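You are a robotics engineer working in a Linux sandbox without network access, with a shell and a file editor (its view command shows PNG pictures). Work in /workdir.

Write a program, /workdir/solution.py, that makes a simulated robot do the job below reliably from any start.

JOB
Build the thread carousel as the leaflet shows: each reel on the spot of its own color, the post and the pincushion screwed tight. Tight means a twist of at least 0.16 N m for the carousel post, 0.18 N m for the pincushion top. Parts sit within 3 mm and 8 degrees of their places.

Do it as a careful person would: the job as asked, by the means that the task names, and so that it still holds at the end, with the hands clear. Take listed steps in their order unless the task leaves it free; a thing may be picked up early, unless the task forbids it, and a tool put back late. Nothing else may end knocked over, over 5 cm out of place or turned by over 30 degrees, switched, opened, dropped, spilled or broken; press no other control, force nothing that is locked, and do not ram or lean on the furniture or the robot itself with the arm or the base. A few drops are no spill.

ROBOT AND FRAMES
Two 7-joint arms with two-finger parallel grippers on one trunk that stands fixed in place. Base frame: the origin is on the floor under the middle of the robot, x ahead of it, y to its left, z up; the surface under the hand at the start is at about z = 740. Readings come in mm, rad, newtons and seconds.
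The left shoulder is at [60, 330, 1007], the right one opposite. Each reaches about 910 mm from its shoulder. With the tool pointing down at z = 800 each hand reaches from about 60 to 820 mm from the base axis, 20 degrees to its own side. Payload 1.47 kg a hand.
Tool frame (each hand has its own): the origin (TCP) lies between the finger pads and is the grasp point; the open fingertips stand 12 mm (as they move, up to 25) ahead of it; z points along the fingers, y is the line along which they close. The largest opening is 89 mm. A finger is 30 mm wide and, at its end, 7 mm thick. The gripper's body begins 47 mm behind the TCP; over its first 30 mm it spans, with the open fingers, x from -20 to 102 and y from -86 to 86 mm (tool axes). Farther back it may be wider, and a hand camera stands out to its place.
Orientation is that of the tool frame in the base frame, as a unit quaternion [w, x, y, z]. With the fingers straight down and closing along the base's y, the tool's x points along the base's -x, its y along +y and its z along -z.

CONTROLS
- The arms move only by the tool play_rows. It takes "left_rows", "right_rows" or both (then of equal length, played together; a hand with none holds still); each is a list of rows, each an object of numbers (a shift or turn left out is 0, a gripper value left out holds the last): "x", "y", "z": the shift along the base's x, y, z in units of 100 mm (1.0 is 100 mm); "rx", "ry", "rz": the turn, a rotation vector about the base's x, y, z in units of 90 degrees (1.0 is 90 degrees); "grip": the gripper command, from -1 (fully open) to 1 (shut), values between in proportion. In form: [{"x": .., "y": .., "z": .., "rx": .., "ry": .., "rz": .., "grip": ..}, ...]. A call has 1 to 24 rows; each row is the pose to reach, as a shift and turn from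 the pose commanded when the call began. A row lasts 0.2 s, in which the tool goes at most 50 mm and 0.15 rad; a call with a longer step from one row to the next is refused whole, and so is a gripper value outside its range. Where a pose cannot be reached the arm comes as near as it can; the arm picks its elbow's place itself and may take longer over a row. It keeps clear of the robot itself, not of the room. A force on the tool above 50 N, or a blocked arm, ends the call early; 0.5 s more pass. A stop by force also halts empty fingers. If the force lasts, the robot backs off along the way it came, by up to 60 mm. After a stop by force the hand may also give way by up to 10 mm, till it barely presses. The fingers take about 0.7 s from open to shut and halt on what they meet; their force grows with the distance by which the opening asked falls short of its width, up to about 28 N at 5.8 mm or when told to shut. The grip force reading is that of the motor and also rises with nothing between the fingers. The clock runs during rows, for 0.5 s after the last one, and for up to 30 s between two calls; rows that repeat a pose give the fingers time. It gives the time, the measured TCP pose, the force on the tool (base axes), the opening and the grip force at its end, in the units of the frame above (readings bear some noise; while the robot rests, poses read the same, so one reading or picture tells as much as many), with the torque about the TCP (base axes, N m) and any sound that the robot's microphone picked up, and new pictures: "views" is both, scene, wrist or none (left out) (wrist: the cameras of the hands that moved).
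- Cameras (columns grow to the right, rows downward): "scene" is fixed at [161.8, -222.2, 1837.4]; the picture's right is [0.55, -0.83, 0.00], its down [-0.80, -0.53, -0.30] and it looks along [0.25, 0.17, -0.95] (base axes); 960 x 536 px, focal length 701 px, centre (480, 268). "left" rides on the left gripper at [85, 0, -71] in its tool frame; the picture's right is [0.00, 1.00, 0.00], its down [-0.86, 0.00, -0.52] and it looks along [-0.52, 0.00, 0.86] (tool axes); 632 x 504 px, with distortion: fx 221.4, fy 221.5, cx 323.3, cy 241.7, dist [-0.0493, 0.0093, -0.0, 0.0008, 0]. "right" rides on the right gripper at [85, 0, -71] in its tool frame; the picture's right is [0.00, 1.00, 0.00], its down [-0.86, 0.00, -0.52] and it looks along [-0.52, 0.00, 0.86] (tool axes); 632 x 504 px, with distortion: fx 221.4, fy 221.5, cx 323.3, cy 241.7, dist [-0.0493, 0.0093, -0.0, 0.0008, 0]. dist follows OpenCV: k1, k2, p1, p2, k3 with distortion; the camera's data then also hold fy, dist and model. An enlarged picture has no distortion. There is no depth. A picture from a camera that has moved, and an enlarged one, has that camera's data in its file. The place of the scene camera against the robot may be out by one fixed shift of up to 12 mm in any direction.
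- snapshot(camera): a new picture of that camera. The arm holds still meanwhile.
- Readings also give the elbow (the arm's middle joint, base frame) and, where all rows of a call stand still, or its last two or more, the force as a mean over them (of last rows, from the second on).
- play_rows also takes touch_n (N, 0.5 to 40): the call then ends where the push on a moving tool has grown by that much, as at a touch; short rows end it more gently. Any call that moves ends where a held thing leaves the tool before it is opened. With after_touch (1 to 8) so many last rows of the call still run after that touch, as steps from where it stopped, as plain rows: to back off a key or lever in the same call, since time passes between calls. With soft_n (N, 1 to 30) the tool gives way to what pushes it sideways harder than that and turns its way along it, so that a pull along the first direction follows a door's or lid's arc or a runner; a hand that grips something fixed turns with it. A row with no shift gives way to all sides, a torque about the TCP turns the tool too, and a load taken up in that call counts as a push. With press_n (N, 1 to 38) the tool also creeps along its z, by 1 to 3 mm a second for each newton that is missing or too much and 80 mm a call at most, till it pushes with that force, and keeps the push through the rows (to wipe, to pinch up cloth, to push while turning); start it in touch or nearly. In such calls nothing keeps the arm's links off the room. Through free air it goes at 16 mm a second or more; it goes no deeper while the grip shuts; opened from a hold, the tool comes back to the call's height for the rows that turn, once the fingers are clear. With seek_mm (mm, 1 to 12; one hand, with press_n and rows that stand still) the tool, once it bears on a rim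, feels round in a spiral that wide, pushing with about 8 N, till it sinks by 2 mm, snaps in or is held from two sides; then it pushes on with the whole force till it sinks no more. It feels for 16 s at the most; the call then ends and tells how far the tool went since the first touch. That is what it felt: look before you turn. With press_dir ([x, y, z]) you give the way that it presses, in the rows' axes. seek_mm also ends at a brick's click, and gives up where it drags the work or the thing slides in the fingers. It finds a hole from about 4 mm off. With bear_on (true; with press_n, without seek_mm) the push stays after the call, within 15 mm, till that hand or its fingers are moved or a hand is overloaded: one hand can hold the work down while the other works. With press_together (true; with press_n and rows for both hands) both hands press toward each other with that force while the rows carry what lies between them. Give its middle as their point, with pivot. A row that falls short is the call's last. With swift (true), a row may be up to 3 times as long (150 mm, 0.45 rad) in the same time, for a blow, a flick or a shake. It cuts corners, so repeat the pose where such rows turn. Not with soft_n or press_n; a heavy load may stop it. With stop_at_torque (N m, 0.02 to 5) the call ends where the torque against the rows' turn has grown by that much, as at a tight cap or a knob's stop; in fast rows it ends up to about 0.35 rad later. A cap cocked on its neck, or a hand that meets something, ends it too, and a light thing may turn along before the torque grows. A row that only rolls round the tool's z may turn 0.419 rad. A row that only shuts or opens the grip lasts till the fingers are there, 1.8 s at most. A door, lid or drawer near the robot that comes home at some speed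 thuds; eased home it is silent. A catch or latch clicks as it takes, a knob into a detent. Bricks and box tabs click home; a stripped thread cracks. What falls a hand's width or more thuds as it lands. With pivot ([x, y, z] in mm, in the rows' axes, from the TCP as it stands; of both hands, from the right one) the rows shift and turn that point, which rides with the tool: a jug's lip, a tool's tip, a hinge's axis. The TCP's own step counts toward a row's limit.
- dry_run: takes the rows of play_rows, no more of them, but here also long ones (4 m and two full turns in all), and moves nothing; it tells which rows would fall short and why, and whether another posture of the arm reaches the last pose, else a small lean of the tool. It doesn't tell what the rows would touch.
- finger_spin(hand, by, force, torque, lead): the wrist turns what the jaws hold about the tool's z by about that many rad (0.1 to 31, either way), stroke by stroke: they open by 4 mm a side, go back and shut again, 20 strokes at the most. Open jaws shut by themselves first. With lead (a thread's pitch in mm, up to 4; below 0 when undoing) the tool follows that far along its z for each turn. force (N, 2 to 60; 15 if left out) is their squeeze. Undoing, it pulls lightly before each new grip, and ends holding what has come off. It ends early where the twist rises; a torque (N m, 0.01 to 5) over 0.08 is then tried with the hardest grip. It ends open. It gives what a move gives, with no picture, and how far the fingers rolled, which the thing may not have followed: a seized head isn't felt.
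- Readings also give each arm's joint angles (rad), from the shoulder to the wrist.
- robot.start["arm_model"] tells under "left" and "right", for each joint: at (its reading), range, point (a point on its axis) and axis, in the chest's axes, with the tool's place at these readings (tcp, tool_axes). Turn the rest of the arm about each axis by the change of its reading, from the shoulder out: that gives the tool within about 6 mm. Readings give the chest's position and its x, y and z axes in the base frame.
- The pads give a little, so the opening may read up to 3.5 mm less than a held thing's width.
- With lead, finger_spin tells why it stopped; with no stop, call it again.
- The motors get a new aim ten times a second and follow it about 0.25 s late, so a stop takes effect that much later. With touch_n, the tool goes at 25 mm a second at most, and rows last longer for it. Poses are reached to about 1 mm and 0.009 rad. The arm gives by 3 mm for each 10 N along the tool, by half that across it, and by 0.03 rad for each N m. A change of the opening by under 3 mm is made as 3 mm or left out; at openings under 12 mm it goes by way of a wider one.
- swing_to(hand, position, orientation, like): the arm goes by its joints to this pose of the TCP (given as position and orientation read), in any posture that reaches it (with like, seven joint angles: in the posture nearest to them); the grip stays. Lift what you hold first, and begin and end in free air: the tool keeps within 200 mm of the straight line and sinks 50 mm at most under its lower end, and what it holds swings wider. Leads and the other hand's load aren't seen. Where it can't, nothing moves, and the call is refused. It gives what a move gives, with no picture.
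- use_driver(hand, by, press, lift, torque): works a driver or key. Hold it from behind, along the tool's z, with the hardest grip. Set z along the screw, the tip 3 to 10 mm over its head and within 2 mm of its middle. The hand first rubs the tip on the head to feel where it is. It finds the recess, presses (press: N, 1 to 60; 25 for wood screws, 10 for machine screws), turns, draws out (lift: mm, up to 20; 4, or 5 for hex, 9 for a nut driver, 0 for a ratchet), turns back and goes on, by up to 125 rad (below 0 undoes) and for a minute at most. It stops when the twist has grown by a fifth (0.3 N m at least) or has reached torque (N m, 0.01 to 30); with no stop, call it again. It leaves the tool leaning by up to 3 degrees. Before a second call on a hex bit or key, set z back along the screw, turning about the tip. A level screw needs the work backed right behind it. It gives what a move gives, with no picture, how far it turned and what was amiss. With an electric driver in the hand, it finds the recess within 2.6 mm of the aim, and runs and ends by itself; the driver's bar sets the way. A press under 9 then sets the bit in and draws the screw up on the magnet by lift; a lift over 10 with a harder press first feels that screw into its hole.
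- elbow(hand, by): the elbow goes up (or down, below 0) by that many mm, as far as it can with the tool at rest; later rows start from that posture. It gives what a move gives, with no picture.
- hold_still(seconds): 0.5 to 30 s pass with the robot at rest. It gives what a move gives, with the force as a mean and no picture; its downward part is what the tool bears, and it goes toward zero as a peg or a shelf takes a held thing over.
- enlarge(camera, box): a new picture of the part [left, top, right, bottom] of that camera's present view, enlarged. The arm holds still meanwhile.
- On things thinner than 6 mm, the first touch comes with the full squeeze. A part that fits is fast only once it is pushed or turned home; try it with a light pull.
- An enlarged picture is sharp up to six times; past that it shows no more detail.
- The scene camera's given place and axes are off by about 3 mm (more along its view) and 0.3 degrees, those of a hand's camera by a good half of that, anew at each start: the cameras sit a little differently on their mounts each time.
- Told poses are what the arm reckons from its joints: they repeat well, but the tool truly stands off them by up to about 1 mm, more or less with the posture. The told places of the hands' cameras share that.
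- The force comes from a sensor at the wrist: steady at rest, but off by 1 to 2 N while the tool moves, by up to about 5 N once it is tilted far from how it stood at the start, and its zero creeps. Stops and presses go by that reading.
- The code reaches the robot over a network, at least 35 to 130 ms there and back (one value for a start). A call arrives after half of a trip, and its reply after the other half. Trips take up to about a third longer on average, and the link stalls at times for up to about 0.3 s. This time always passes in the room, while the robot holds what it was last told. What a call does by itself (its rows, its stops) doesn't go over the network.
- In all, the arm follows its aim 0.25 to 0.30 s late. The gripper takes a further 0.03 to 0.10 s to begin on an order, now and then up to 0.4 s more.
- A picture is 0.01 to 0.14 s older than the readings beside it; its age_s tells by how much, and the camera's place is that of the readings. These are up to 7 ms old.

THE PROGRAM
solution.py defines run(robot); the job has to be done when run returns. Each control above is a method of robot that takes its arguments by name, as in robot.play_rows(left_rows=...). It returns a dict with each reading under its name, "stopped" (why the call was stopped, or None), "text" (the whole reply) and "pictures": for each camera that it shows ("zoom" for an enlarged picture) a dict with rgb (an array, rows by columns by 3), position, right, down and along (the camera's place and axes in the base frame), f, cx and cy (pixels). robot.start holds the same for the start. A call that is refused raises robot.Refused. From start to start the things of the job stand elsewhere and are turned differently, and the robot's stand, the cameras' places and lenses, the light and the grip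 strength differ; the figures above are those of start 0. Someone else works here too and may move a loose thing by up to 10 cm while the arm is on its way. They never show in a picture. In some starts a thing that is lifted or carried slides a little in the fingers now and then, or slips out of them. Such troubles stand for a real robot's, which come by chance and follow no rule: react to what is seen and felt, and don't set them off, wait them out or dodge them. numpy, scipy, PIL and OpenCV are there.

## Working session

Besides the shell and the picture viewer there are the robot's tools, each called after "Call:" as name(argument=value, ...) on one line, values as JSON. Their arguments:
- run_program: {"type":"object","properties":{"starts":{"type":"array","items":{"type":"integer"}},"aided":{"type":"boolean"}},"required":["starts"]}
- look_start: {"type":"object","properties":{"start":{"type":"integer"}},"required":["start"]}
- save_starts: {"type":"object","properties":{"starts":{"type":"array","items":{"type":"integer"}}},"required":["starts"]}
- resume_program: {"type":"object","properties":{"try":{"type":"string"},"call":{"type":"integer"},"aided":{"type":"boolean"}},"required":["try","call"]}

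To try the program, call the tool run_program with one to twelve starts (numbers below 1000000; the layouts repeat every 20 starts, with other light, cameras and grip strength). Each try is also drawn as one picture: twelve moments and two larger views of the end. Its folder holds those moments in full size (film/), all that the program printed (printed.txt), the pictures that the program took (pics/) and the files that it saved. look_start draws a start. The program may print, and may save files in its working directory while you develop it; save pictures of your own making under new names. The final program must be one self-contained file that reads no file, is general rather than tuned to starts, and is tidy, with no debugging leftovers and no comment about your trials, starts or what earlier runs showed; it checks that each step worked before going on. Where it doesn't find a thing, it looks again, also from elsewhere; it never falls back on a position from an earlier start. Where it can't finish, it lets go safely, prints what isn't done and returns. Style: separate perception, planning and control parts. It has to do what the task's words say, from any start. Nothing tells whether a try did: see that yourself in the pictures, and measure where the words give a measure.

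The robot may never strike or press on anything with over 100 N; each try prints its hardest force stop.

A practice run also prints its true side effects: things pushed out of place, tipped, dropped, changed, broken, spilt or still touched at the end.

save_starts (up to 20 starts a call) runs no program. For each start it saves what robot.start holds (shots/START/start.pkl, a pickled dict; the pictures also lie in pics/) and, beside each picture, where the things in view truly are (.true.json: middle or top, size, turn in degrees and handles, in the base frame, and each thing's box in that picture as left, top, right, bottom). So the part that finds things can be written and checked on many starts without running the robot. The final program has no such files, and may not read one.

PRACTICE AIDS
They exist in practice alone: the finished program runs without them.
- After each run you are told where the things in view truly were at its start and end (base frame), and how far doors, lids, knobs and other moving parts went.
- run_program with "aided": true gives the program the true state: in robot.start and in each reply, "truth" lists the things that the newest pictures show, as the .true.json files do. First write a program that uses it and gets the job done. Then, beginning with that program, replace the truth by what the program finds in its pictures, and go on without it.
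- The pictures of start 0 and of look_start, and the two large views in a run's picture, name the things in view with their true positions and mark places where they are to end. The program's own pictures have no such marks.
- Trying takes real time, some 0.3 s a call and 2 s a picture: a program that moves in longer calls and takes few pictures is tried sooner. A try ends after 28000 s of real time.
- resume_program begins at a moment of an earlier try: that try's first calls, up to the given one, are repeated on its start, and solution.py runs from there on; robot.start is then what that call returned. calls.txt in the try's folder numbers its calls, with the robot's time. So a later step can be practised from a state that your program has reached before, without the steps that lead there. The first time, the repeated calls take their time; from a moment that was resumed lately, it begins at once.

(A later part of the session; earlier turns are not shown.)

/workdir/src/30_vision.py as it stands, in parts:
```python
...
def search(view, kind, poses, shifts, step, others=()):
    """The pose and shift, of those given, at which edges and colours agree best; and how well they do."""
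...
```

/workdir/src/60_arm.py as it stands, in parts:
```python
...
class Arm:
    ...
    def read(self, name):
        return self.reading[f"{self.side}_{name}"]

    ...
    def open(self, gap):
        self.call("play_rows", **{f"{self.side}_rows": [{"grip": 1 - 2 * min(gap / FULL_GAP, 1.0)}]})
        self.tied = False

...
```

```bash
cd /workdir && cp -r src tmp/src_044; cat dev/sum.sh; for s in 16 18 0 2 3 4; do echo "== $s"; grep -E "TROUBLE|twists|FINAL|STUCK|SEEK|NOT|built|hold|skew|SLID|Giving" runs/044_start$s/printed.txt | cut -c1-150; done
```

```text
#!/bin/bash
# sum.sh RUN : the notable lines of each start
for d in /workdir/runs/$1_start*; do echo "== $(basename $d)"; awk '/^STEP/{s=$2; next} /TROUBLE|SLID|TRUTH|STUCK|NOT |skew|Error|Trouble|! stop|^stock \[.+\]|twists|File.*line|FINAL|!|done|built|posture/{print s": "$0}' $d/printed.txt | sed 's/  */ /g' | cut -c1-${2:-190} | head -${3:-30}; done
== 16
 hold left Hold(width=37.8, height=23.8, overlap=13.0, tilt=0.7853981633974483) 120.00000000000001
  twists 0.5 0.43 idle -0.02 [-3.3, 0.0, 6.5] [425.2, 92.3, 794.7]
  twists 0.1 0.27 idle -0.02 [-3.5, 0.1, 6.8] [424.5, 92.4, 793.7]
  twists 0.1 0.15 idle -0.02 [-3.3, 0.8, 7.0] [423.9, 92.7, 792.9]
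  twists 0.1 0.09 idle -0.02 [-2.4, -0.4, 7.5] [422.7, 91.6, 792.1]
TROUBLE: the left hand was stopped: stopped in row 3 (left hand): the held thing left the tool; the commanded pose is now the measured one.
  skew 0.13966380625207978
   SEEK [425.31 100.44 871.33] [0.8, 0.2, 1.0] 766.6 stopped in row 2 (right hand): it sank and bears again, or is held from two sides; the commanded 
   SLID [-0.54  0.61 -0.8 ] [ 0.33 -0.1   0.03] 0.85
  twists 1.85 0.34 [0.0, -1.2, 0.6]
FINAL skew -0.09551931541373361
The carousel is built.
== 18
 hold left Hold(width=37.8, height=23.8, overlap=13.0, tilt=0.7853981633974483) 108.00000000000001
  twists 0.5 0.22 idle 0.13 [-4.0, 1.4, 7.8] [473.8, 142.7, 794.2]
  twists 0.1 0.14 idle 0.13 [-2.5, 0.1, 6.0] [473.1, 142.7, 793.1]
  twists 0.1 0.05 idle 0.13 [-2.4, -0.2, 3.6] [472.2, 143.0, 791.6]
  twists 0.1 0.05 idle 0.13 [-4.4, 2.7, 8.8] [472.1, 143.9, 791.6]
TROUBLE: the right hand can't get the black bobbin to its place.
  skew 1.142956492192064
  skew 0.030902164492555634
  twists 1.85 0.41 [0.4, -0.6, 1.3]
FINAL skew 0.15865536902909355
The carousel is built.
== 0
 hold right Hold(width=37.8, height=23.8, overlap=13.0, tilt=0.7853981633974483) 168.0
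  twists 0.5 0.38 idle -0.04 [-1.6, -1.4, 7.5] [431.4, -55.1, 794.2]
  twists 0.1 0.35 idle -0.04 [-2.6, -2.1, 7.7] [430.3, -55.4, 793.0]
  twists 0.1 0.22 idle -0.04 [-2.0, -0.1, 6.1] [429.7, -55.6, 792.1]
  twists 0.1 0.32 idle -0.04 [-2.0, -2.5, 7.6] [430.1, -57.5, 792.1]
TROUBLE: the left hand was stopped: stopped in row 3 (left hand): the held thing left the tool; the commanded pose is now the measured one.
   SLID [-0.37  0.66 -1.63] [ 0.11 -0.02 -0.  ] 0.92
   SLID [ 1.23 -0.63  0.08] [ 0.05  0.13 -0.  ] 0.91
   SLID [ 1.01 -0.06  0.07] [ 0.01  0.03 -0.  ] 0.91
   SLID [-1.05 -0.25 -0.17] [ 0.01 -0.08  0.  ] 0.95
   SEEK [424.75 -49.9  848.48] [0.6, -0.2, 0.7] 571.5 stopped in row 2 (right hand): it sank and bears again, or is held from two sides; the commanded
   SLID [-0.24 -0.92 -0.21] [ 0.14  0.51 -0.02] 0.95
  skew 0.4463221880376276
   SLID [ 0.29 -0.12 -1.65] [-0.1  -0.31 -0.01] 0.86
  STUCK 51.94372623119796
   SEEK [424.6  -49.85 871.58] [0.4, -0.4, 0.9] 758.0 stopped in row 2 (right hand): it sank and bears again, or is held from two sides; the commanded
  twists 1.85 0.32 [-0.6, 2.1, 0.8]
FINAL skew 0.6978858284989864
The carousel is built.
== 2
 hold left Hold(width=37.8, height=23.8, overlap=13.0, tilt=0.7853981633974483) 108.00000000000001
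  twists 0.5 0.28 idle -0.05 [-5.2, -2.5, 6.6] [473.6, 141.4, 794.4]
  twists 0.1 0.08 idle -0.05 [-5.6, -1.7, 7.9] [472.7, 141.4, 793.7]
  twists 0.1 0.54 idle -0.05 [-3.7, -4.1, 4.9] [471.6, 141.2, 793.5]
  twists 0.1 0.49 idle -0.05 [-6.6, -1.2, 7.1] [471.2, 142.6, 792.7]
TROUBLE: the teal reel is not where it was.
   SLID [ 0.81 -0.91  0.31] [ 0.08 -0.13  0.  ] 0.87
  skew -0.19445194732013274
  twists 1.85 0.36 [-0.1, -1.0, -0.1]
FINAL skew -0.1965692334259368
The carousel is built.
== 3
 hold right Hold(width=37.8, height=23.8, overlap=13.0, tilt=0.7853981633974483) 180.00000000000003
  twists 0.5 0.31 idle 0.12 [1.1, -0.6, 7.0] [432.4, -104.0, 793.0]
  twists 0.1 0.33 idle 0.12 [-0.5, -1.7, 8.2] [432.0, -104.7, 792.8]
  twists 0.1 0.41 idle 0.12 [-0.8, 0.3, 5.3] [430.7, -104.8, 792.3]
  twists 0.1 0.27 idle 0.12 [-0.7, 1.4, 8.0] [429.8, -104.6, 791.8]
   SLID [-0.44  0.82 -0.54] [-0.15  0.02  0.  ] 0.91
  skew 0.9199787221691859
  STUCK 52.26460737129548
  STUCK 51.98117353863472
  STUCK 52.77938962972098
  twists 1.85 0.5 [0.5, 0.2, -0.8]
FINAL skew 0.8605574509130425
The carousel is built.
== 4
 hold left Hold(width=37.8, height=23.8, overlap=13.0, tilt=0.7853981633974483) 240.00000000000003
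  twists 0.5 0.23 idle 0.09 [-3.2, 0.9, 6.7] [431.7, 54.1, 795.3]
  twists 0.1 0.14 idle 0.09 [-2.1, 1.9, 8.4] [433.1, 54.1, 794.2]
  twists 0.1 0.06 idle 0.09 [-1.6, 0.9, 8.5] [433.3, 52.9, 793.5]
  twists 0.1 -0.04 idle 0.09 [0.3, -0.1, 4.3] [433.8, 52.2, 792.5]
TROUBLE: the purple reel is not where it was.
   SLID [0.27 0.11 1.66] [-0.04 -5.02 -1.22] 0.42
   SEEK [423.99  49.83 851.1 ] [-0.1, 4.4, 7.7] 561.9 None
  skew 0.8738944636779667
   SLID [-0.73  0.2   0.77] [ 0.16  0.32 -0.29] 0.78
   SEEK [425.43  49.79 871.02] [-0.2, -0.5, 1.4] 743.7 stopped in row 2 (right hand): it sank and bears again, or is held from two sides; the commande
  twists 1.85 0.27 [-4.4, 0.9, 1.1]
FINAL skew 1.2148368042012043
The carousel is built.
```

View /workdir/runs/044_start3/film.png

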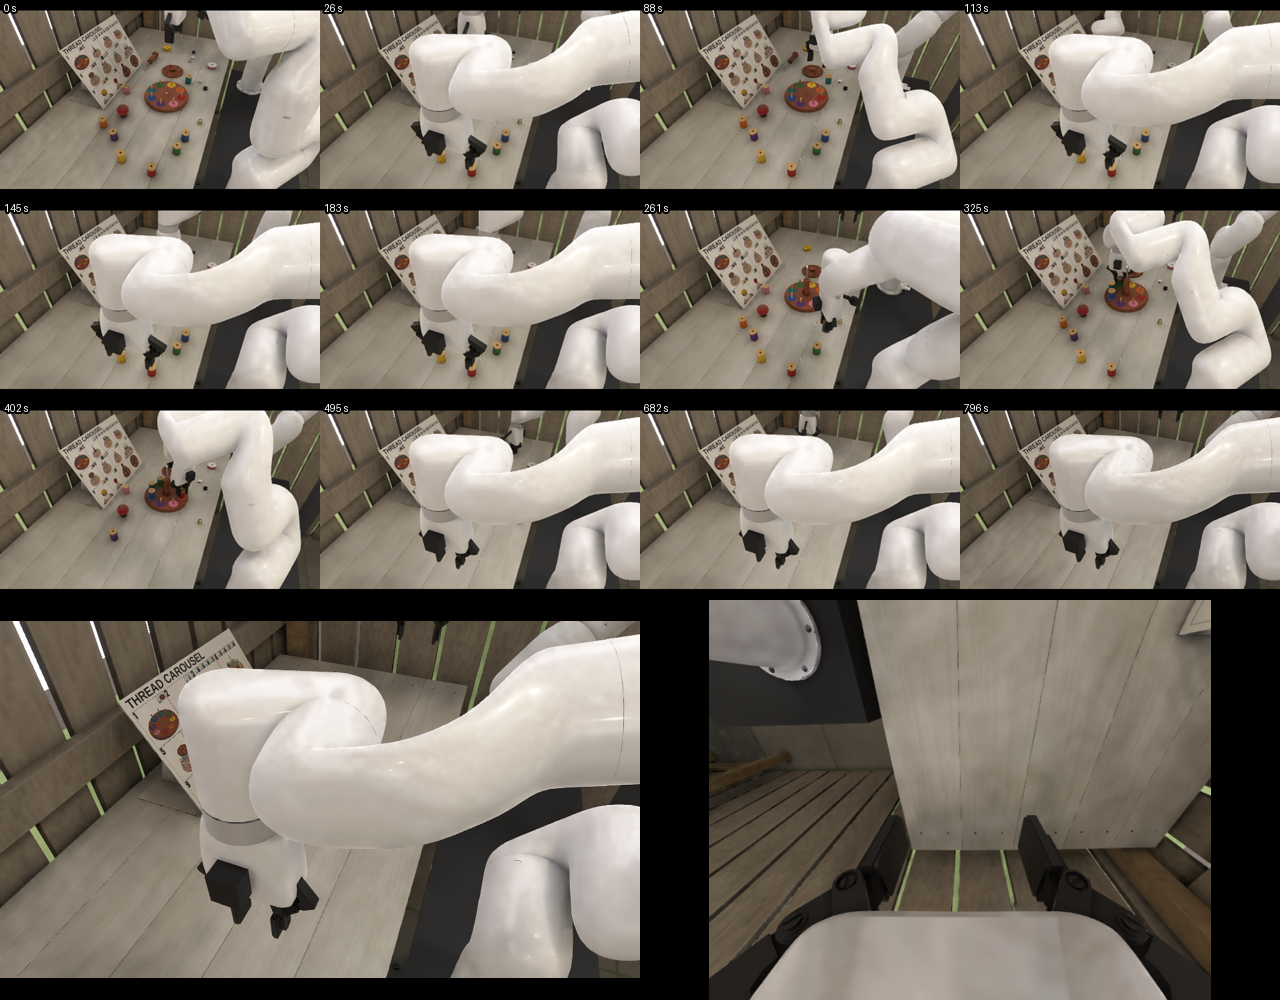

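```bash
cd /workdir && awk '/^STEP.*upper/{p=1} p' runs/044_start3/printed.txt | grep -v '^ *$' | cut -c1-220 | head -150
```

```text
STEP 9 upper tier t=457.6
 pick upper tier right 300 0 52
  settle upper tier v080 [ 467.59 -319.93  739.77] [ 1.68  1.42 -0.23] -0.0 0.84 0.83
  grip 29.6 [-0.1, 0.5, -0.7] 22.5 [-0.01, 0.171, 0.035, 2.48, -0.014, 0.489, -2.059]
  held v081 [ 0.22 -0.09 -0.08] 0.87 0.71
  settle base v082 [ 425.11 -100.24  739.79] [-0.45  0.23 -0.21] -0.1 0.95 0.71
  settle post v083 [ 424.94 -100.18  763.8 ] [-0.19  0.18  0.  ] 0.0 0.89 0.86
  held v084 [-0.36 -0.09  0.26] 0.79 0.70
  above [ 0.08  0.   77.  ]
   lower 848.5 [ 424.61 -100.56  848.69] [0.2, 0.6, -0.5]
  in [-0.32 -0.4  -0.1 ] [0.2, 0.6, -0.5] 29.6 True
  settle upper tier v085 [ 424.55 -100.18  848.79] [-0.38 -0.01 -0.01] 0.3 0.83 0.81
STEP 10 black bobbin t=483.6
 pick black bobbin right 228 0 43
  settle black bobbin v086 [ 409.96 -565.73  739.59] [ 0.73 -1.55 -0.41] 0.0 0.92 0.93
  grip 20.4 [0.3, 0.5, -0.6] 22.7 [-0.34, 0.237, -0.241, 2.423, 0.115, 0.492, -1.517]
  held v087 [-0.01 -0.31 -0.15] 0.78 0.86
  settle base v088 [425.27 -99.96 739.96] [ 0.17  0.28 -0.04] -0.0 0.81 0.43
  settle upper tier v089 [ 424.66 -100.14  848.96] [-0.06 -0.23  0.  ] 0.0 0.87 0.87
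  held v090 [-0.08  0.39 -0.17] 0.85 0.52
  above [-0.4  -0.03 16.65]
  in [-0.   -0.13 -0.15] [0.3, 0.6, -0.8] 20.4 False
  settle black bobbin v091 [401.69 -61.58 855.94] [-0.21 -0.26 -0.02] -0.0 0.89 0.38
STEP 11 black bobbin t=509.1
 pick black bobbin right 288 0 43
  settle black bobbin v092 [ 263.96 -232.13  739.64] [-0.67  1.51 -0.36] -0.0 0.87 0.74
  grip 20.4 [0.5, 0.5, -0.8] 23.6 [0.291, -0.36, 0.229, 3.098, 0.208, 0.407, -1.573]
  held v093 [-0.02  0.1  -0.2 ] 0.75 0.88
  settle base v094 [ 425.2  -100.37  739.92] [-0.07 -0.41 -0.08] -0.0 0.95 0.94
  settle upper tier v095 [ 424.76 -100.14  848.91] [ 0.16  0.4  -0.01] 0.3 0.82 0.90
  held v096 [-0.2  -0.07 -0.07] 0.82 0.60
  above [ 0.2   0.18 17.29]
  in [ 0.3   0.08 -0.11] [0.4, 0.4, -0.3] 20.4 False
  settle black bobbin v097 [ 448.01 -138.39  855.91] [ 0.3   0.45 -0.02] 0.0 0.85 0.54
STEP 12 white bobbin t=531.1
 pick white bobbin right 276 0 43
  settle white bobbin v098 [ 303.89 -279.07  739.91] [ 0.53  2.19 -0.09] -0.0 0.80 0.85
  grip 20.8 [0.4, 0.5, -0.8] 22.5 [0.11, -0.265, 0.124, 3.025, 0.084, 0.38, -1.527]
  held v099 [-0.18 -0.03 -0.48] 0.80 0.44
  settle base v100 [ 425.2  -100.43  739.87] [-0.   -0.06 -0.13] 0.0 0.86 0.48
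  settle upper tier v101 [ 424.76 -100.53  848.86] [ 0.01 -0.33 -0.01] 0.2 0.84 0.75
  held v102 [-0.21 -0.04 -0.69] 0.79 0.45
  above [ 0.07 -0.15 16.7 ]
  in [-0.03 -0.05 -0.1 ] [0.6, 0.7, -0.3] 20.8 False
  settle white bobbin v103 [446.19 -60.99 855.86] [-0.47  0.23 -0.  ] 0.0 0.89 0.79
STEP 13 white bobbin t=553.5
 pick white bobbin right 240 0 43
  settle white bobbin v104 [ 397.11 -494.43  740.03] [ 0.73 -0.52  0.03] 0.0 0.77 0.81
  grip 20.4 [0.5, 0.6, -1.0] 23.0 [-0.237, 0.113, -0.208, 2.599, 0.054, 0.431, -1.541]
  held v105 [ 0.06 -0.31  0.21] 0.75 0.20
  settle base v106 [ 425.1  -100.16  739.82] [-0.1   0.27 -0.18] -0.0 0.94 0.61
  settle upper tier v107 [ 424.59 -100.22  848.8 ] [-0.06  0.04 -0.02] 0.1 0.75 0.88
  held v108 [0.12 0.24 0.04] 0.77 0.34
  above [ 0.64  0.14 17.55]
  in [-0.16 -0.26  0.45] [0.3, 0.7, -1.1] 20.4 False
  settle white bobbin v109 [ 402.54 -140.01  855.82] [-0.23 -0.44  0.  ] -0.0 0.85 0.71
STEP 14 thimble t=575.9
 pick thimble right 336 0 40
  settle thimble v110 [237.29   3.57 739.87] [-1.22  0.37 -0.13] -0.0 0.88 0.96
  grip 18.0 [0.3, 0.6, -0.8] 22.5 [0.553, 0.129, 0.506, 2.585, -0.141, 0.45, -1.538]
  held v111 [-0.13 -0.02  0.15] 0.95 0.67
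  settle base v112 [ 425.46 -100.57  739.86] [ 0.36 -0.42 -0.14] 0.1 0.94 0.63
  settle upper tier v113 [ 424.83 -100.69  848.84] [-0.12 -0.06 -0.03] -0.1 0.79 0.81
  held v114 [-0.16 -0.03  0.16] 0.97 0.56
  above [ 0.56  0.23 17.  ]
  in [ 0.56 -0.07 -0.1 ] [0.3, 0.5, -0.6] 18.0 False
  settle thimble v115 [469.55 -99.8  855.87] [-0.28  0.07 -0.  ] -0.0 0.81 0.45
STEP 15 thimble t=599.8
 pick thimble right 264 0 40
  settle thimble v116 [ 404.65 -452.46  739.87] [ 0.65 -0.09 -0.13] -0.0 0.86 0.97
  grip 18.0 [0.1, 0.6, -0.7] 22.6 [-0.147, 0.08, -0.19, 2.628, 0.033, 0.438, -1.838]
  held v117 [0.02 0.02 0.16] 0.95 0.76
  settle base v118 [425.38 -99.87 739.91] [-0.08  0.7  -0.09] -0.0 0.80 0.38
  settle upper tier v119 [ 424.93 -100.24  848.91] [ 0.18 -0.25 -0.  ] 0.1 0.78 0.80
  held v120 [0.3  0.08 0.16] 0.96 0.73
  above [-0.3   0.03 17.04]
  in [-0.5  -0.57  0.34] [0.2, 0.6, -0.9] 18.0 False
  settle thimble v121 [ 379.46 -101.76  855.91] [-0.48 -0.69 -0.  ] 0.0 0.75 0.60
STEP 16 ribbon roll t=622.6
  settle base v123 [ 425.36 -100.25  739.91] [-0.02 -0.38 -0.09] 0.0 0.87 0.39
  settle upper tier v124 [ 425.02 -100.4   848.9 ] [ 0.12  0.22 -0.02] -0.0 0.76 0.82
  skew 0.9199787221691859
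 pick ribbon roll right 252 0 74
  settle ribbon roll v125 [ 272.68 -440.38  740.44] [-0.25  0.97  0.44] -0.0 0.86 0.93
  grip 48.8 [0.1, 0.8, -0.8] 22.9 [-0.367, -0.333, -0.154, 3.056, -0.126, 0.419, -1.656]
  held v126 [ 0.16 -0.15 -0.09] 0.82 0.67
  settle base v127 [ 425.51 -100.17  739.83] [ 0.16  0.08 -0.17] -0.0 0.99 0.70
  settle post v128 [ 425.37 -100.39  763.83] [ 0.02 -0.28  0.  ] 0.0 0.92 1.00
  held v129 [-0.26 -0.1  -0.17] 0.87 0.79
  above [-0.11 -0.38 55.06]
   lower 918.8 [ 425.45 -100.47  923.19] [-0.2, 0.7, -0.8]
   lower 918.8 [ 425.35 -100.37  923.09] [-0.4, 0.7, -0.7]
  in [-0.01  0.02 52.26] [-0.4, 0.7, -0.7] 48.8 True
  STUCK 52.26460737129548
  settle base v130 [ 425.5  -100.44  739.84] [-0.02 -0.27 -0.16] -0.0 0.97 0.71
  settle post v131 [ 425.32 -100.48  763.84] [-0.03  0.19 -0.  ] 0.0 0.92 0.99
  held v132 [ 0.06 -0.08  0.07] 0.79 0.73
  above [ 0.16  0.14 54.98]
   lower 918.8 [ 425.36 -100.4   922.92] [-0.2, 0.7, -0.7]
   lower 918.8 [ 425.26 -100.4   922.82] [-0.2, 0.6, -0.7]
  in [-0.06  0.07 51.98] [-0.2, 0.6, -0.7] 48.8 True
  STUCK 51.98117353863472
  settle base v133 [ 425.34 -100.22  739.86] [-0.16  0.22 -0.14] 0.0 0.96 0.68
  settle post v134 [ 425.2  -100.17  763.86] [ 0.04  0.09 -0.  ] 0.0 0.90 0.99
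  held v135 [0.05 0.08 0.08] 0.85 0.76
  above [-0.14 -0.21 54.58]
   lower 918.9 [ 427.06 -101.71  923.64] [0.1, 0.6, -0.5]
   lower 918.9 [ 427.18 -101.55  923.64] [0.2, 0.7, -0.8]
  in [ 0.36 -0.21 52.78] [0.2, 0.7, -0.8] 48.8 True
  STUCK 52.77938962972098
  settle base v136 [ 425.4  -100.22  739.85] [ 0.07  0.   -0.15] -0.0 0.98 0.68
  settle post v137 [ 425.15 -100.17  763.85] [-0.12 -0.01  0.  ] 0.0 0.87 0.99
  held v138 [0.06 0.16 0.05] 0.84 0.76
  above [ 0.51 -0.07 54.54]
   lower 870.5 [423.73 -99.58 911.09] [0.2, 0.6, -0.8]
  in [ 0.61 -0.17  0.94] [1.3, -1.7, 1.4] 48.8 False
  settle ribbon roll v139 [424.75 -99.82 870.86] [-0.4   0.36  0.01] 0.0 0.71 0.85
STEP 17 tape measure t=675.0
 pick tape measure right 276 0 70
  settle tape measure v140 [ 580.42 -539.69  739.8 ] [ 2.87 -1.83 -0.2 ] 0.0 0.80 0.75
  grip 47.6 [0.2, 0.6, -0.5] 22.9 [-0.23, 0.581, -0.168, 1.857, 0.143, 0.716, -2.157]
  held v141 [ 0.23 -0.24 -0.  ] 0.86 0.67
  settle base v142 [ 425.45 -100.27  739.86] [ 0.05 -0.05 -0.14] -0.0 0.97 0.69
  settle post v143 [ 425.3  -100.29  763.86] [ 0.1  -0.06  0.  ] 0.0 0.89 0.78
  held v144 [-0.35  0.01  0.04] 0.80 0.72
  above [ 0.03 -0.46 34.5 ]
  in [ 0.23  0.34 -0.2 ] [0.2, 0.6, -0.7] 47.6 False
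  settle tape measure v145 [ 425.46 -100.04  890.85] [ 0.17  0.25 -0.02] 0.0 0.73 0.77
STEP 18 pincushion t=700.2
 pick pincushion right 336 0 75.6
  settle pincushion v146 [561.07  77.18 739.74] [-0.22 -3.51 -0.26] 0.0 0.90 0.68
  grip 52.4 [0.5, 0.5, -0.7] 22.8 [0.503, 0.822, 0.248, 1.398, -0.225, 0.944, -1.913]
  held v147 [-0.18 -0.34  0.26] 0.84 0.68
  settle base v148 [ 425.23 -100.12  739.86] [-0.22  0.15 -0.14] 0.0 0.94 0.57
  settle post v149 [ 425.06 -100.12  763.86] [-0.01  0.02  0.  ] 0.0 1.00 0.95
  held v150 [ 0.45 -0.04  0.14] 0.85 0.64
  above [ 0.   -0.01 14.59]
  in [-0.31 -0.04  2.88] [0.0, 0.4, -0.6] 52.4 True
  stroke True [425.2, -100.0, 956.9] 53.2 [0.4, 0.8, -0.9] [-0.11, 0.08, -0.03]
  stroke True [425.4, -99.6, 956.6] 53.2 [-0.4, 0.6, 2.1] [-0.16, 0.07, 0.02]
  stroke True [425.3, -100.3, 955.2] 53.2 [0.1, 1.0, -0.9] [-0.15, 0.09, -0.04]
  stroke True [425.0, -100.3, 954.5] 53.2 [0.4, 1.0, -0.7] [-0.15, 0.1, -0.03]
  twists 1.85 0.5 [0.5, 0.2, -0.8]
  settle pincushion v151 [425.27 -99.84 910.86] [ 0.21  0.28 -0.  ] 0.0 0.73 0.67
  settle base v153 [425.47 -99.87 739.92] [ 0.25  0.26 -0.08] -0.1 0.80 0.48
  settle upper tier v154 [ 425.19 -100.59  848.91] [ 0.04 -0.52 -0.01] -0.1 0.55 0.56
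FINAL skew 0.8605574509130425
  elbow right 108.0 [0.154, -0.623, -0.564, 2.412, -0.326, 1.292, -1.796] [339.9, -497.4, 999.7]
     -> 19.0 [-0.408, -0.517, -0.11, 2.423, -0.054, 1.234, -2.053] [340.0, -497.0, 1000.1]
The carousel is built.
```

```bash
cd /workdir && cat dev/hooks.py; cat src/45_bench.py
```

```text
# ---- dev hooks ----
import base64, io, pickle, time, traceback
np.set_printoptions(precision=2, suppress=True, linewidth=200)
_count = [0]; _robot = [None]; _job = [None]
_enlarge = Arm.enlarge
def _saving(self, box):
    view = _enlarge(self, box)
    d = dict(self.reading["pictures"]["zoom"]); rgb = d.pop("rgb")
    d.update(tcp=self.pose[:3, 3], R=self.pose[:3, :3], gap=self.gap, q=self.read("joint angles"), side=self.side,
             time=self.reading["time_s"], correction=self.camera.correction, table=self.camera.table_colour)
    if _job[0]: d["things"] = [(t.kind.name, t.colour, t.pose, type(t.carrier).__name__) for t in _job[0].bench.things]
    view.name = f"v{_count[0]:03d}"; _count[0] += 1
    cv2.imwrite(view.name + ".jpg", np.asarray(rgb)[..., ::-1], [cv2.IMWRITE_JPEG_QUALITY, 96])
    pickle.dump(d, open(view.name + ".pkl", "wb"))
    return view
Arm.enlarge = _saving
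_call = Arm.call
def _calling(self, control, **arguments):
    reply = _call(self, control, **arguments)
    extra = {k: v for k, v in reply.items() if not k.startswith(("left", "right", "chest")) and k not in ("text", "pictures", "truth", "stopped", "time_s")}
    extra = {k: v for k, v in extra.items() if not k.startswith(("stopped in", "stops so far", "hardest"))}
    if extra and control != "enlarge": print("   !", reply.get("time_s"), extra)
    if reply.get("stopped") and "as much as was asked" not in reply["stopped"]: print("   ! stop", reply["time_s"], reply["stopped"][:200])
    return reply
Arm.call = _calling
_weigh = Hand.weigh_up_load
def _weighing(self, leeway=1.0):
    before = self.load.pose.copy(); _weigh(self, leeway)
    shift, vector = difference(before, self.load.pose)
    if leeway < 2 and (np.linalg.norm(shift) > 1 or np.linalg.norm(vector) > 0.02) and "truth" in _robot[0].start:
        truth = _robot[0].snapshot(camera=self.arm.side)["truth"]
        truth = [t for t in (truth["things"] if isinstance(truth, dict) else truth) if "centre" in t]
        t = min(truth, key=lambda t: np.linalg.norm(t["centre"] - self.load.middle))
        print("   TRUTH", t["name"], "true-new", t["centre"] - self.load.middle, "true-old", t["centre"] - transform(before, self.load.kind.middle), "tilt", t.get("tilt"), "est", round(lean(self.load.pose) / DEG, 1), round(lean(before) / DEG, 1))
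Hand.weigh_up_load = _weighing
_init = Job.__init__
def _initing(self, robot): _init(self, robot); _job[0] = self
Job.__init__ = _initing
_CLASSES = {c.__name__: c for c in (Job, Hand, Arm, Planner, Bench, Thing, Step, Leaflet, Linkage, Camera, Joints)}
class _P(pickle.Pickler):
    def persistent_id(self, o):
        if isinstance(o, Kind): return ("kind", o.name)
        if o is _robot[0]: return ("robot", "")
        if isinstance(o, type) and o.__name__ in _CLASSES: return ("class", o.__name__)
        if isinstance(o, np.ndarray) and o.dtype == np.uint8 and o.ndim == 3: return ("rgb", o.shape)
class _U(pickle.Unpickler):
    def persistent_load(self, p):
        return {"kind": lambda: next(k for k in KIT if k.name == p[1]), "robot": lambda: _robot[0], "class": lambda: _CLASSES[p[1]], "rgb": lambda: np.zeros(p[1], np.uint8)}[p[0]]()
def checkpoint(job, step):
    now = max(h.arm.reading["time_s"] for h in job.hands)
    print(f"STEP {job.steps.index(step) if False else [s is step for s in job.steps].index(True)} {step} t={now}")
    if [s is step for s in job.steps].index(True) >= globals().get("STOP_AT", 99): raise SystemError("dev stop")
    with open(f"state_{now:.1f}.pkl", "wb") as f: _P(f).dump(job)
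_run = run
def run(robot):
    _robot[0] = robot
    try:
        if "RESUME" in globals():
            job = _job[0] = _U(io.BytesIO(base64.b64decode(RESUME))).load()
            new = leaflet_steps(job.bench.spot_colours)
            for a, b in zip(new, job.steps):
                a.part = b.part; a.done = getattr(b, "done", False) or (bool(b.part) and "done" not in b.__dict__)
                if a.part: a.part.local[2, 3] = a.place[2, 3]
            job.steps = new; job.unable = []
            for h in job.hands: h.arm.reading.update(robot.start); h.arm.tied = False
            for k, v in vars(Bench()).items(): job.bench.__dict__.setdefault(k, v)
            job.bench.middle_line = job.bench.first(BASE).middle[1]
            try: job.build()
            finally: job.finish()
        else:
            _run(robot)
    except SystemError:
        pass
    except Exception:
        print(traceback.format_exc()[-900:])
    print(" " * 3000)


# =============================================================================
# Perception: what is known of the table and of everything on it
# =============================================================================

def calibrate(views, base_pose, level):
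    """How a camera truly sits, from its views of the base: (correction, base pose, rms misfit in mm)."""
    landmarks = np.array(SPOTS + [spot + (BASE_PEG_TOP - BASE_TOP) * Z for spot in SPOTS])
    sightings = []
    for view in views:
        pose, _ = search(view, BASE, [base_pose], grid(10, 2), 2)
        fit = refine(view, BASE, pose, (8, 8, 8, 0.02, 0.02, 0.05), 4)
        fit = refine(view, BASE, fit.pose, (8, 8, 8, 0.02, 0.02, 0.05), 1)
        sightings.append(transform(inverse(view.pose) @ fit.pose, landmarks))

    def unpack(values):
        return (make_pose(values[:3], rotation(values[3:6])),
                make_pose([*(base_pose[:2, 3] + values[6:8]), level + values[8]], rotation(values[9:]) @ base_pose[:3, :3]))

    def misfits(values):
        correction, pose = unpack(values)
        expected = [transform(inverse(view.told @ correction) @ pose, landmarks) for view in views]
        return np.ravel([(unit(a) - unit(b)) * np.linalg.norm(a, axis=1)[:, None] for a, b in zip(expected, sightings)])

    spreads = np.array([3, 3, 3, 0.006, 0.006, 0.006, 50, 50, 0.4, 0.002, 0.002, 0.2])
    values = least_squares(lambda values: np.concatenate([misfits(values) / 0.6, values / spreads]), np.zeros(12),
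                           x_scale=spreads).x
    return *unpack(values), math.sqrt(3 * np.mean(misfits(values) ** 2))


class Bench:
    """The table, the leaflet and the parts. The base is laid out on the table's middle line."""

    def __init__(self):
        self.level, self.middle_line = TABLE_LEVEL, 0.0
        self.leaflet, self.things, self.spot_colours = None, [], None
        self.touched = np.zeros((0, 3))

    def first(self, kind):
        return next((thing for thing in self.things if thing.kind is kind), None)

    def others(self, *excepted):
        """The leaflet and all parts but the given ones."""
        return [other for other in [self.leaflet] + self.things if other and other not in excepted]

    def obstacles(self, *excepted):
        """Points all over the known things, and those where something unseen was touched."""
        return np.vstack([other.hull() for other in self.others(*excepted)] + [self.touched])

    def lack(self, kind):
        return KIT[kind] - sum(thing.kind is kind for thing in self.things)

    def missing(self):
        return [kind for kind in KIT if self.lack(kind)]

    @property
    def complete(self):
        return not self.missing() and all(thing.colour for thing in self.things if thing.kind is REEL)

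    def forget_loose_parts(self):
        self.things = [thing for thing in self.things if thing.carrier or thing.kind is BASE]
        self.touched = self.touched[:0]

    def riders(self, carrier):
        return [thing for thing in self.things if thing.rests_on(carrier)]

    def assembly(self, carrier):
        """A part together with all that is mounted on it, as one kind that looks different from every side."""
        kind, into = carrier.kind, inverse(carrier.pose)
        solids = [solid.placed(into @ thing.pose, thing.colour) for thing in self.riders(carrier) for solid in thing.kind.solids]
        if kind is BASE:
            solids += [Lathe([(SPOT_RADIUS, BASE_TOP, colour), (0, BASE_TOP)], at=spot)
                       for spot, colour in zip(SPOTS, self.spot_colours)]
        return Kind(kind.name, kind.solids + solids, kind.marks, repeats=1)

    def take_stock(self, views):
        """Adds the parts that the views show and that are not known yet.

        Parts that rest in their usual way and are clearly seen come first. Less clear ones have to be seen twice.
        """
        self.leaflet = Leaflet.find(views, self.level) or self.leaflet
        self.track_base(views)
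        finds = {kind: [] for kind in KIT}
        for usual in (True, False):
            for kind in self.missing():
                tips = kind.rests[:1] if usual else kind.rests[1:]
                finds[kind] += find_parts(views, kind, self.lack(kind), self.level, self.others(), tips)
                for find in best_first((find.quality, find) for find in finds[kind]):
                    find.thing.quality = find.quality
                    trusted = find.quality > CLEAR_FIT or not usual and any(other.bears_out(find) for other in finds[kind])
                    if trusted and self.lack(kind) and not any(other.covers(find.thing.middle) for other in self.others()):
                        self.things.append(find.thing)
        base = self.first(BASE)
        if base and not self.spot_colours:
            self.spot_colours, self.middle_line = spot_colours(views, base), base.middle[1]
        self.name_reels(views)

    def track_base(self, views):
        """Finds the base anew, with what is on it. It is taken to have stayed unless it fits clearly better elsewhere."""
        base = self.first(BASE)
        if not base:
            return
        kind, others, fits = self.assembly(base), self.others(base, *self.riders(base)), []
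        for view in sorted(views, key=lambda view: -view.shows(base.hull()).mean())[:3]:
            fits.append((0.08, view, refine(view, kind, base.pose, (6, 6, 0.3, 0.003, 0.003, 0.1), 5, others)))
            fits += [(0.0, view, fit_on_table(view, kind, place, others))
                     for place in likely_places(view, kind.marks[0], self.level, others, 2)]
        log("  base", [(b, round(float(f.quality), 2), difference(base.pose, f.pose)[0][:2].round(1).tolist(), round(float(difference(base.pose, f.pose)[1][2]) / DEG, 1)) for b, _, f in fits])
        poses = best_first((fit.quality * math.sqrt(view.shows(transform(fit.pose, kind.hull)).mean()) + bonus, fit.pose)
                           for bonus, view, fit in fits if fit.quality > GOOD_FIT)
        base.pose = next(iter(poses), base.pose)

    def name_reels(self, views):
        reels = [thing for thing in self.things if thing.kind is REEL]
        free = [colour for colour in COLOURS if all(reel.colour != colour for reel in reels)]
        seen = {reel: thread_colour(views, reel, self.others(reel)) for reel in reels if not reel.colour}
        seen = {reel: colour for reel, colour in seen.items() if colour}
        for reel, name in zip(seen, name_colours(seen.values(), free) if seen else ()):
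            reel.colour = name

    def refit(self, view, thing, spreads, reach, turns=((0, 0, 0),), plane=(X, Y), axes=np.eye(3)):
        """Fits a known thing to a view anew, from up to `reach` off its pose. The tier is fitted with what is on it."""
        kind, step = thing.kind, max(0.5, reach / 8)
        riders = self.riders(thing) if kind is TIER else []
        kind, others = self.assembly(thing) if riders else kind, self.others(thing, *riders)
        poses = [turned(thing.pose, np.array(vector, float), thing.middle) for vector in turns]
        pose, _ = search(view, kind, poses, grid(reach, step, *plane), step, others)
        return refine(view, kind, pose, spreads, 1.5 * step, others, axes)

    def settle(self, view, thing, reach, swing=0.0):
        """Fits a thing that rests on the table or on its carrier anew. False if it isn't there."""
        before = thing.local
        tip = 0.0 if thing.standing else thing.kind.lying
        yaw = azimuth(thing.pose[:3, 2] if tip else thing.pose[:3, 0])
        if not thing.carrier:
            thing.pose = thing.kind.resting(thing.middle * [1, 1, 0] + self.level * Z, tip, yaw)
        turn = 0.35 * reach / thing.kind.size
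        count = max(2, round(swing / turn)) if tip or thing.kind.repeats else 0
        fit = self.refit(view, thing, (3, 3, 0.05 if thing.carrier else 0.3, 0.001, 0.001, 0.1), reach,
                         np.outer(np.arange(-count, count + 1) * turn, Z))
        log("  settle", thing, view.name, fit.pose[:3, 3], difference(thing.pose, fit.pose)[0], round(difference(thing.pose, fit.pose)[1][2] / DEG, 1), f"{fit.edges:.2f} {fit.colours:.2f}")
        if fit.quality < GOOD_FIT:
            thing.local = before
            return False
        thing.pose = fit.pose
        if thing.carrier:
            yaw = azimuth(thing.local[:3, 0] if thing.kind.repeats else before[:3, 0])
            thing.local = upright([*thing.local[:2, 3], before[2, 3]], yaw)
        return True

    def fit_gripped(self, view, load):
        """Fits a part in the fingers that is about as high and as tilted as it is thought to be."""
        turns = np.outer(np.arange(-16, 17, 2) * DEG if load.kind.repeats else [0], load.pose[:3, 2])
        return self.refit(view, load, (2, 2, 0.3, 0.002, 0.002, 0.05), 3, turns)

    def fit_slid(self, view, load):
        """Fits a part that may have slid along the pads and turned about the line between them."""
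        axes = view.tool[:3, :3]
        plane = (unit(np.cross(axes[:, 1], load.middle - view.eye)), axes[:, 1])
        fits = [self.refit(view, load, (3, 1, 3, 0.02, 0.15, 0.05), 7, [tilt * axes[:, 1]], plane, axes)
                for tilt in np.arange(-4, 5) * 4 * DEG]
        return max(fits, key=lambda fit: fit.edges - 0.25 * np.linalg.norm(difference(load.pose, fit.pose)[1]))

    def free_places(self, thing, near, side):
        """Places on one side of the table with room for a thing, the nearest first."""
        points = self.obstacles(thing)[::3]
        points = points[points[:, 2] < self.level + 150, :2]
        cells = TABLE_CELLS[(np.abs(TABLE_CELLS[:, :2] - (450, side * 260)) < (155, 250)).all(1)
                            & (np.abs(TABLE_CELLS[:, 1] - self.middle_line) < 450)]
        room = cKDTree(points).query(cells[:, :2])[0]
        merit = np.minimum(room - thing.kind.radius, 45) - 0.08 * np.linalg.norm(cells[:, :2] - near[:2], axis=1)
        places = []
        for cell in best_first(zip(np.where(room > thing.kind.radius + 15, merit, -math.inf), cells)):
            if all(flat_distance(cell, place) > 55 for place in places):
                places.append(cell + self.level * Z)
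        return places
```

```bash
cd /workdir && cat > tmp/st1.py <<'E'
import re,glob,numpy as np,collections
np.set_printoptions(precision=2,suppress=True,linewidth=200)
Z=collections.defaultdict(list); 
for f in sorted(glob.glob('runs/04[34]_start*/printed.txt')+glob.glob('runs/035_start*/printed.txt')):
    L=open(f).read().split('\n')
    for i,l in enumerate(L):
        if l.startswith(' pick') and i+3<len(L):
            m=None
            for j in range(i+1,i+4):
                m=re.match(r'  settle (.*) v\d+ \[(.*?)\] \[(.*?)\] \S+ (\S+) (\S+)',L[j])
                if m: break
            if not m: continue
            name=m.group(1).split()[-1]; z=float(m.group(2).split()[2])
            h=next((re.search(r'\[(.*?)\]',x).group(1) for x in L[j:j+4] if x.startswith('  held')),None)
            if h: Z[name].append([z-740]+list(map(float,h.split())))
for k,v in Z.items():
    v=np.array(v); print(k,len(v),'mean',v.mean(0),'sd',v.std(0))
print(np.array(Z['roll']))
E
python tmp/st1.py; for f in runs/04[34]_start*/printed.txt runs/035_start*/printed.txt; do echo "== $f"; awk '/^STEP 16/{p=1} /^STEP 17/{p=0} p' $f | grep -E "lower|STUCK|SEEK|  in " | cut -c1-70; done
```

```text
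post 19 mean [-0.01  0.1  -0.01  0.01] sd [0.03 0.21 0.21 0.06]
reel 156 mean [-0.21  0.02 -0.1  -0.07] sd [0.2  0.33 0.33 0.17]
tier 19 mean [-0.18  0.01  0.05  0.  ] sd [0.14 0.21 0.26 0.11]
bobbin 76 mean [-0.14  0.05  0.01 -0.04] sd [0.17 0.29 0.23 0.16]
thimble 37 mean [-0.09 -0.06  0.07  0.09] sd [0.06 0.2  0.25 0.15]
roll 18 mean [ 0.5   0.17 -0.07  0.12] sd [0.13 0.22 0.23 0.18]
measure 18 mean [-0.09 -0.06  0.05  0.09] sd [0.15 0.37 0.22 0.18]
pincushion 18 mean [-0.19 -0.02 -0.05  0.15] sd [0.07 0.26 0.34 0.21]
[[ 0.42  0.15 -0.05  0.14]
 [ 0.53  0.3  -0.13  0.07]
 [ 0.51  0.13 -0.07  0.15]
 [ 0.24 -0.08 -0.02  0.02]
 [ 0.47 -0.   -0.1   0.26]
 [ 0.63  0.6   0.36 -0.16]
 [ 0.52 -0.02  0.15  0.22]
 [ 0.1  -0.18  0.21  0.53]
 [ 0.62  0.18 -0.   -0.11]
 [ 0.52 -0.03 -0.37  0.13]
 [ 0.61  0.1   0.26  0.09]
 [ 0.6   0.16 -0.23  0.33]
 [ 0.55  0.44 -0.42  0.19]
 [ 0.49  0.28  0.13  0.19]
 [ 0.66  0.5  -0.11 -0.09]
 [ 0.53 -0.12 -0.52  0.39]
 [ 0.44  0.16 -0.15 -0.09]
 [ 0.48  0.46 -0.13 -0.08]]
== runs/043_start1/printed.txt
  in [ 0.44 -0.18  0.19] [-0.2, -1.1, 2.5] 49.1 False
== runs/043_start10/printed.txt
   lower 870.6 [425.67 -49.79 911.98] [-0.7, -1.0, 0.7]
   lower 870.6 [425.67 -49.79 911.98] [-0.7, -1.4, 0.8]
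   SEEK [424.78 -49.58 871.88] [-0.5, -0.8, 0.7] 725.7 stopped in row 
  in [-0.29  0.27  0.96] [-0.6, -1.0, 2.6] 49.3 False
== runs/043_start15/printed.txt
   lower 918.9 [425.15 101.05 922.89] [-0.6, -0.3, -0.4]
   lower 918.9 [425.05 101.05 922.69] [-0.6, -0.3, -0.6]
  in [-0.22  0.57 51.75] [-0.6, -0.3, -0.6] 49.6 True
  STUCK 51.75363069849209
   lower 918.9 [425.3  101.24 922.28] [-0.9, -0.3, -0.5]
   lower 870.6 [425.26 101.12 911.48] [-0.6, -0.4, 0.1]
   lower 870.6 [425.2  101.14 911.48] [-0.8, -0.3, 0.0]
   SEEK [425.24 100.55 871.59] [-0.2, 0.2, 0.3] 669.6 stopped in row 2
  in [-0.03 -0.24  0.73] [-0.6, -0.4, 2.0] 49.6 False
== runs/043_start16/printed.txt
   lower 918.8 [425.77  99.95 922.53] [0.3, 0.0, 0.2]
   lower 870.5 [425.47 100.15 911.13] [0.0, -0.1, 0.8]
   lower 870.5 [425.47 100.25 911.13] [0.1, -0.1, 0.8]
   SEEK [424.81  99.77 871.23] [0.3, 0.8, 0.8] 733.7 stopped in row 2 
  in [-0.66 -0.26  0.39] [0.3, 0.8, 0.8] 49.1 True
== runs/043_start18/printed.txt
== runs/043_start7/printed.txt
   lower 870.6 [474.87  50.14 911.33] [-0.6, 0.0, 0.7]
   lower 870.6 [474.97  50.24 911.33] [-0.5, -0.2, 0.7]
   SEEK [474.57  50.35 871.33] [0.0, 0.5, 0.8] 683.7 stopped in row 2 
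  in [0.19 0.13 0.45] [-0.2, 0.1, 2.5] 47.2 False
== runs/044_start0/printed.txt
   lower 919.0 [425.28 -50.22 922.82] [-0.3, -0.5, 1.0]
   lower 919.0 [425.34 -50.13 922.91] [-0.1, -0.4, 0.9]
  in [ 0.45  0.09 51.94] [-0.1, -0.4, 0.9] 47.2 True
  STUCK 51.94372623119796
   lower 919.0 [425.62 -49.81 922.59] [0.1, -0.4, 0.3]
   lower 870.7 [425.38 -49.73 911.58] [-0.4, -0.7, 1.3]
   lower 870.7 [425.38 -49.63 911.58] [-0.4, -0.6, 0.7]
   SEEK [424.6  -49.85 871.58] [0.4, -0.4, 0.9] 758.0 stopped in row 2
  in [-0.4   0.08  0.6 ] [0.3, -0.5, 3.1] 47.2 False
== runs/044_start16/printed.txt
   lower 870.5 [426.01 100.64 911.23] [0.3, -0.7, 0.6]
   lower 870.5 [426.01 100.74 911.23] [0.1, -0.6, 0.4]
   SEEK [425.31 100.44 871.33] [0.8, 0.2, 1.0] 766.6 stopped in row 2 
  in [-0.25  0.1   0.5 ] [0.5, -0.2, 2.6] 49.7 False
== runs/044_start18/printed.txt
  in [0.24 0.35 1.21] [-0.1, 0.3, 1.4] 48.8 False
== runs/044_start2/printed.txt
  in [ 0.12 -0.28  0.58] [-1.0, 0.2, 2.7] 48.9 False
== runs/044_start3/printed.txt
   lower 918.8 [ 425.45 -100.47  923.19] [-0.2, 0.7, -0.8]
   lower 918.8 [ 425.35 -100.37  923.09] [-0.4, 0.7, -0.7]
  in [-0.01  0.02 52.26] [-0.4, 0.7, -0.7] 48.8 True
  STUCK 52.26460737129548
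   lower 918.8 [ 425.36 -100.4   922.92] [-0.2, 0.7, -0.7]
   lower 918.8 [ 425.26 -100.4   922.82] [-0.2, 0.6, -0.7]
  in [-0.06  0.07 51.98] [-0.2, 0.6, -0.7] 48.8 True
  STUCK 51.98117353863472
   lower 918.9 [ 427.06 -101.71  923.64] [0.1, 0.6, -0.5]
   lower 918.9 [ 427.18 -101.55  923.64] [0.2, 0.7, -0.8]
  in [ 0.36 -0.21 52.78] [0.2, 0.7, -0.8] 48.8 True
  STUCK 52.77938962972098
   lower 870.5 [423.73 -99.58 911.09] [0.2, 0.6, -0.8]
  in [ 0.61 -0.17  0.94] [1.3, -1.7, 1.4] 48.8 False
== runs/044_start4/printed.txt
   lower 870.6 [425.53  50.37 911.22] [0.1, -0.5, 1.0]
   lower 870.6 [425.56  50.45 911.23] [0.1, -0.4, 0.7]
   SEEK [425.43  49.79 871.02] [-0.2, -0.5, 1.4] 743.7 stopped in row 
  in [ 0.24 -0.16  0.13] [-0.2, -0.5, 1.4] 48.0 True
== runs/035_start12/printed.txt
   lower 870.6 [424.7   50.19 911.38] [-0.3, -0.1, 0.4]
  in [0.08 0.69 0.49] [-0.4, -0.2, 1.8] 48.9 False
== runs/035_start13/printed.txt
   lower 918.9 [475.    49.85 923.1 ] [-0.1, 0.0, 0.5]
   lower 918.9 [474.9   49.85 923.  ] [0.0, 0.0, 0.5]
  in [ 0.22  0.03 52.13] [0.0, 0.0, 0.5] 49.1 True
  STUCK 52.131269870632195
   lower 870.5 [474.63  50.19 911.52] [0.2, 0.1, 0.7]
   lower 870.5 [474.63  50.19 911.52] [0.0, 0.0, 0.6]
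   SEEK [474.37  50.11 871.22] [0.4, 0.6, 1.1] 695.0 stopped in row 2 
  in [-0.36 -0.01  0.41] [0.4, 0.3, 2.8] 49.1 False
== runs/035_start14/printed.txt
   lower 870.6 [525.05 -49.97 910.84] [0.0, 0.4, -0.2]
  in [0.17 0.13 0.47] [-0.3, 0.4, 0.8] 49.6 False
== runs/035_start15/printed.txt
   lower 918.9 [425.4  101.04 922.43] [-0.5, 0.0, -0.7]
   lower 870.6 [425.4  101.34 911.23] [-0.7, -0.7, 0.2]
   lower 870.6 [425.4  101.34 911.23] [-0.8, -0.4, 0.2]
   SEEK [425.18 100.38 871.33] [-0.5, 0.2, 0.7] 790.9 stopped in row 2
  in [-0.17 -0.17  0.48] [-1.1, -0.2, 2.5] 48.7 False
== runs/035_start16/printed.txt
== runs/035_start17/printed.txt
   lower 870.6 [524.68   0.63 871.45] [0.3, 0.3, 0.0]
  in [-0.06 -0.1   0.58] [0.3, 0.3, 0.0] 48.8 True
== runs/035_start18/printed.txt
   lower 870.6 [475.39 149.85 910.14] [0.0, 0.2, -0.4]
  in [0.05 0.39 1.14] [0.3, 0.5, 0.1] 50.0 False
== runs/035_start19/printed.txt
  in [ 0.44 -0.05  0.52] [0.3, -0.1, 2.7] 49.1 False
```

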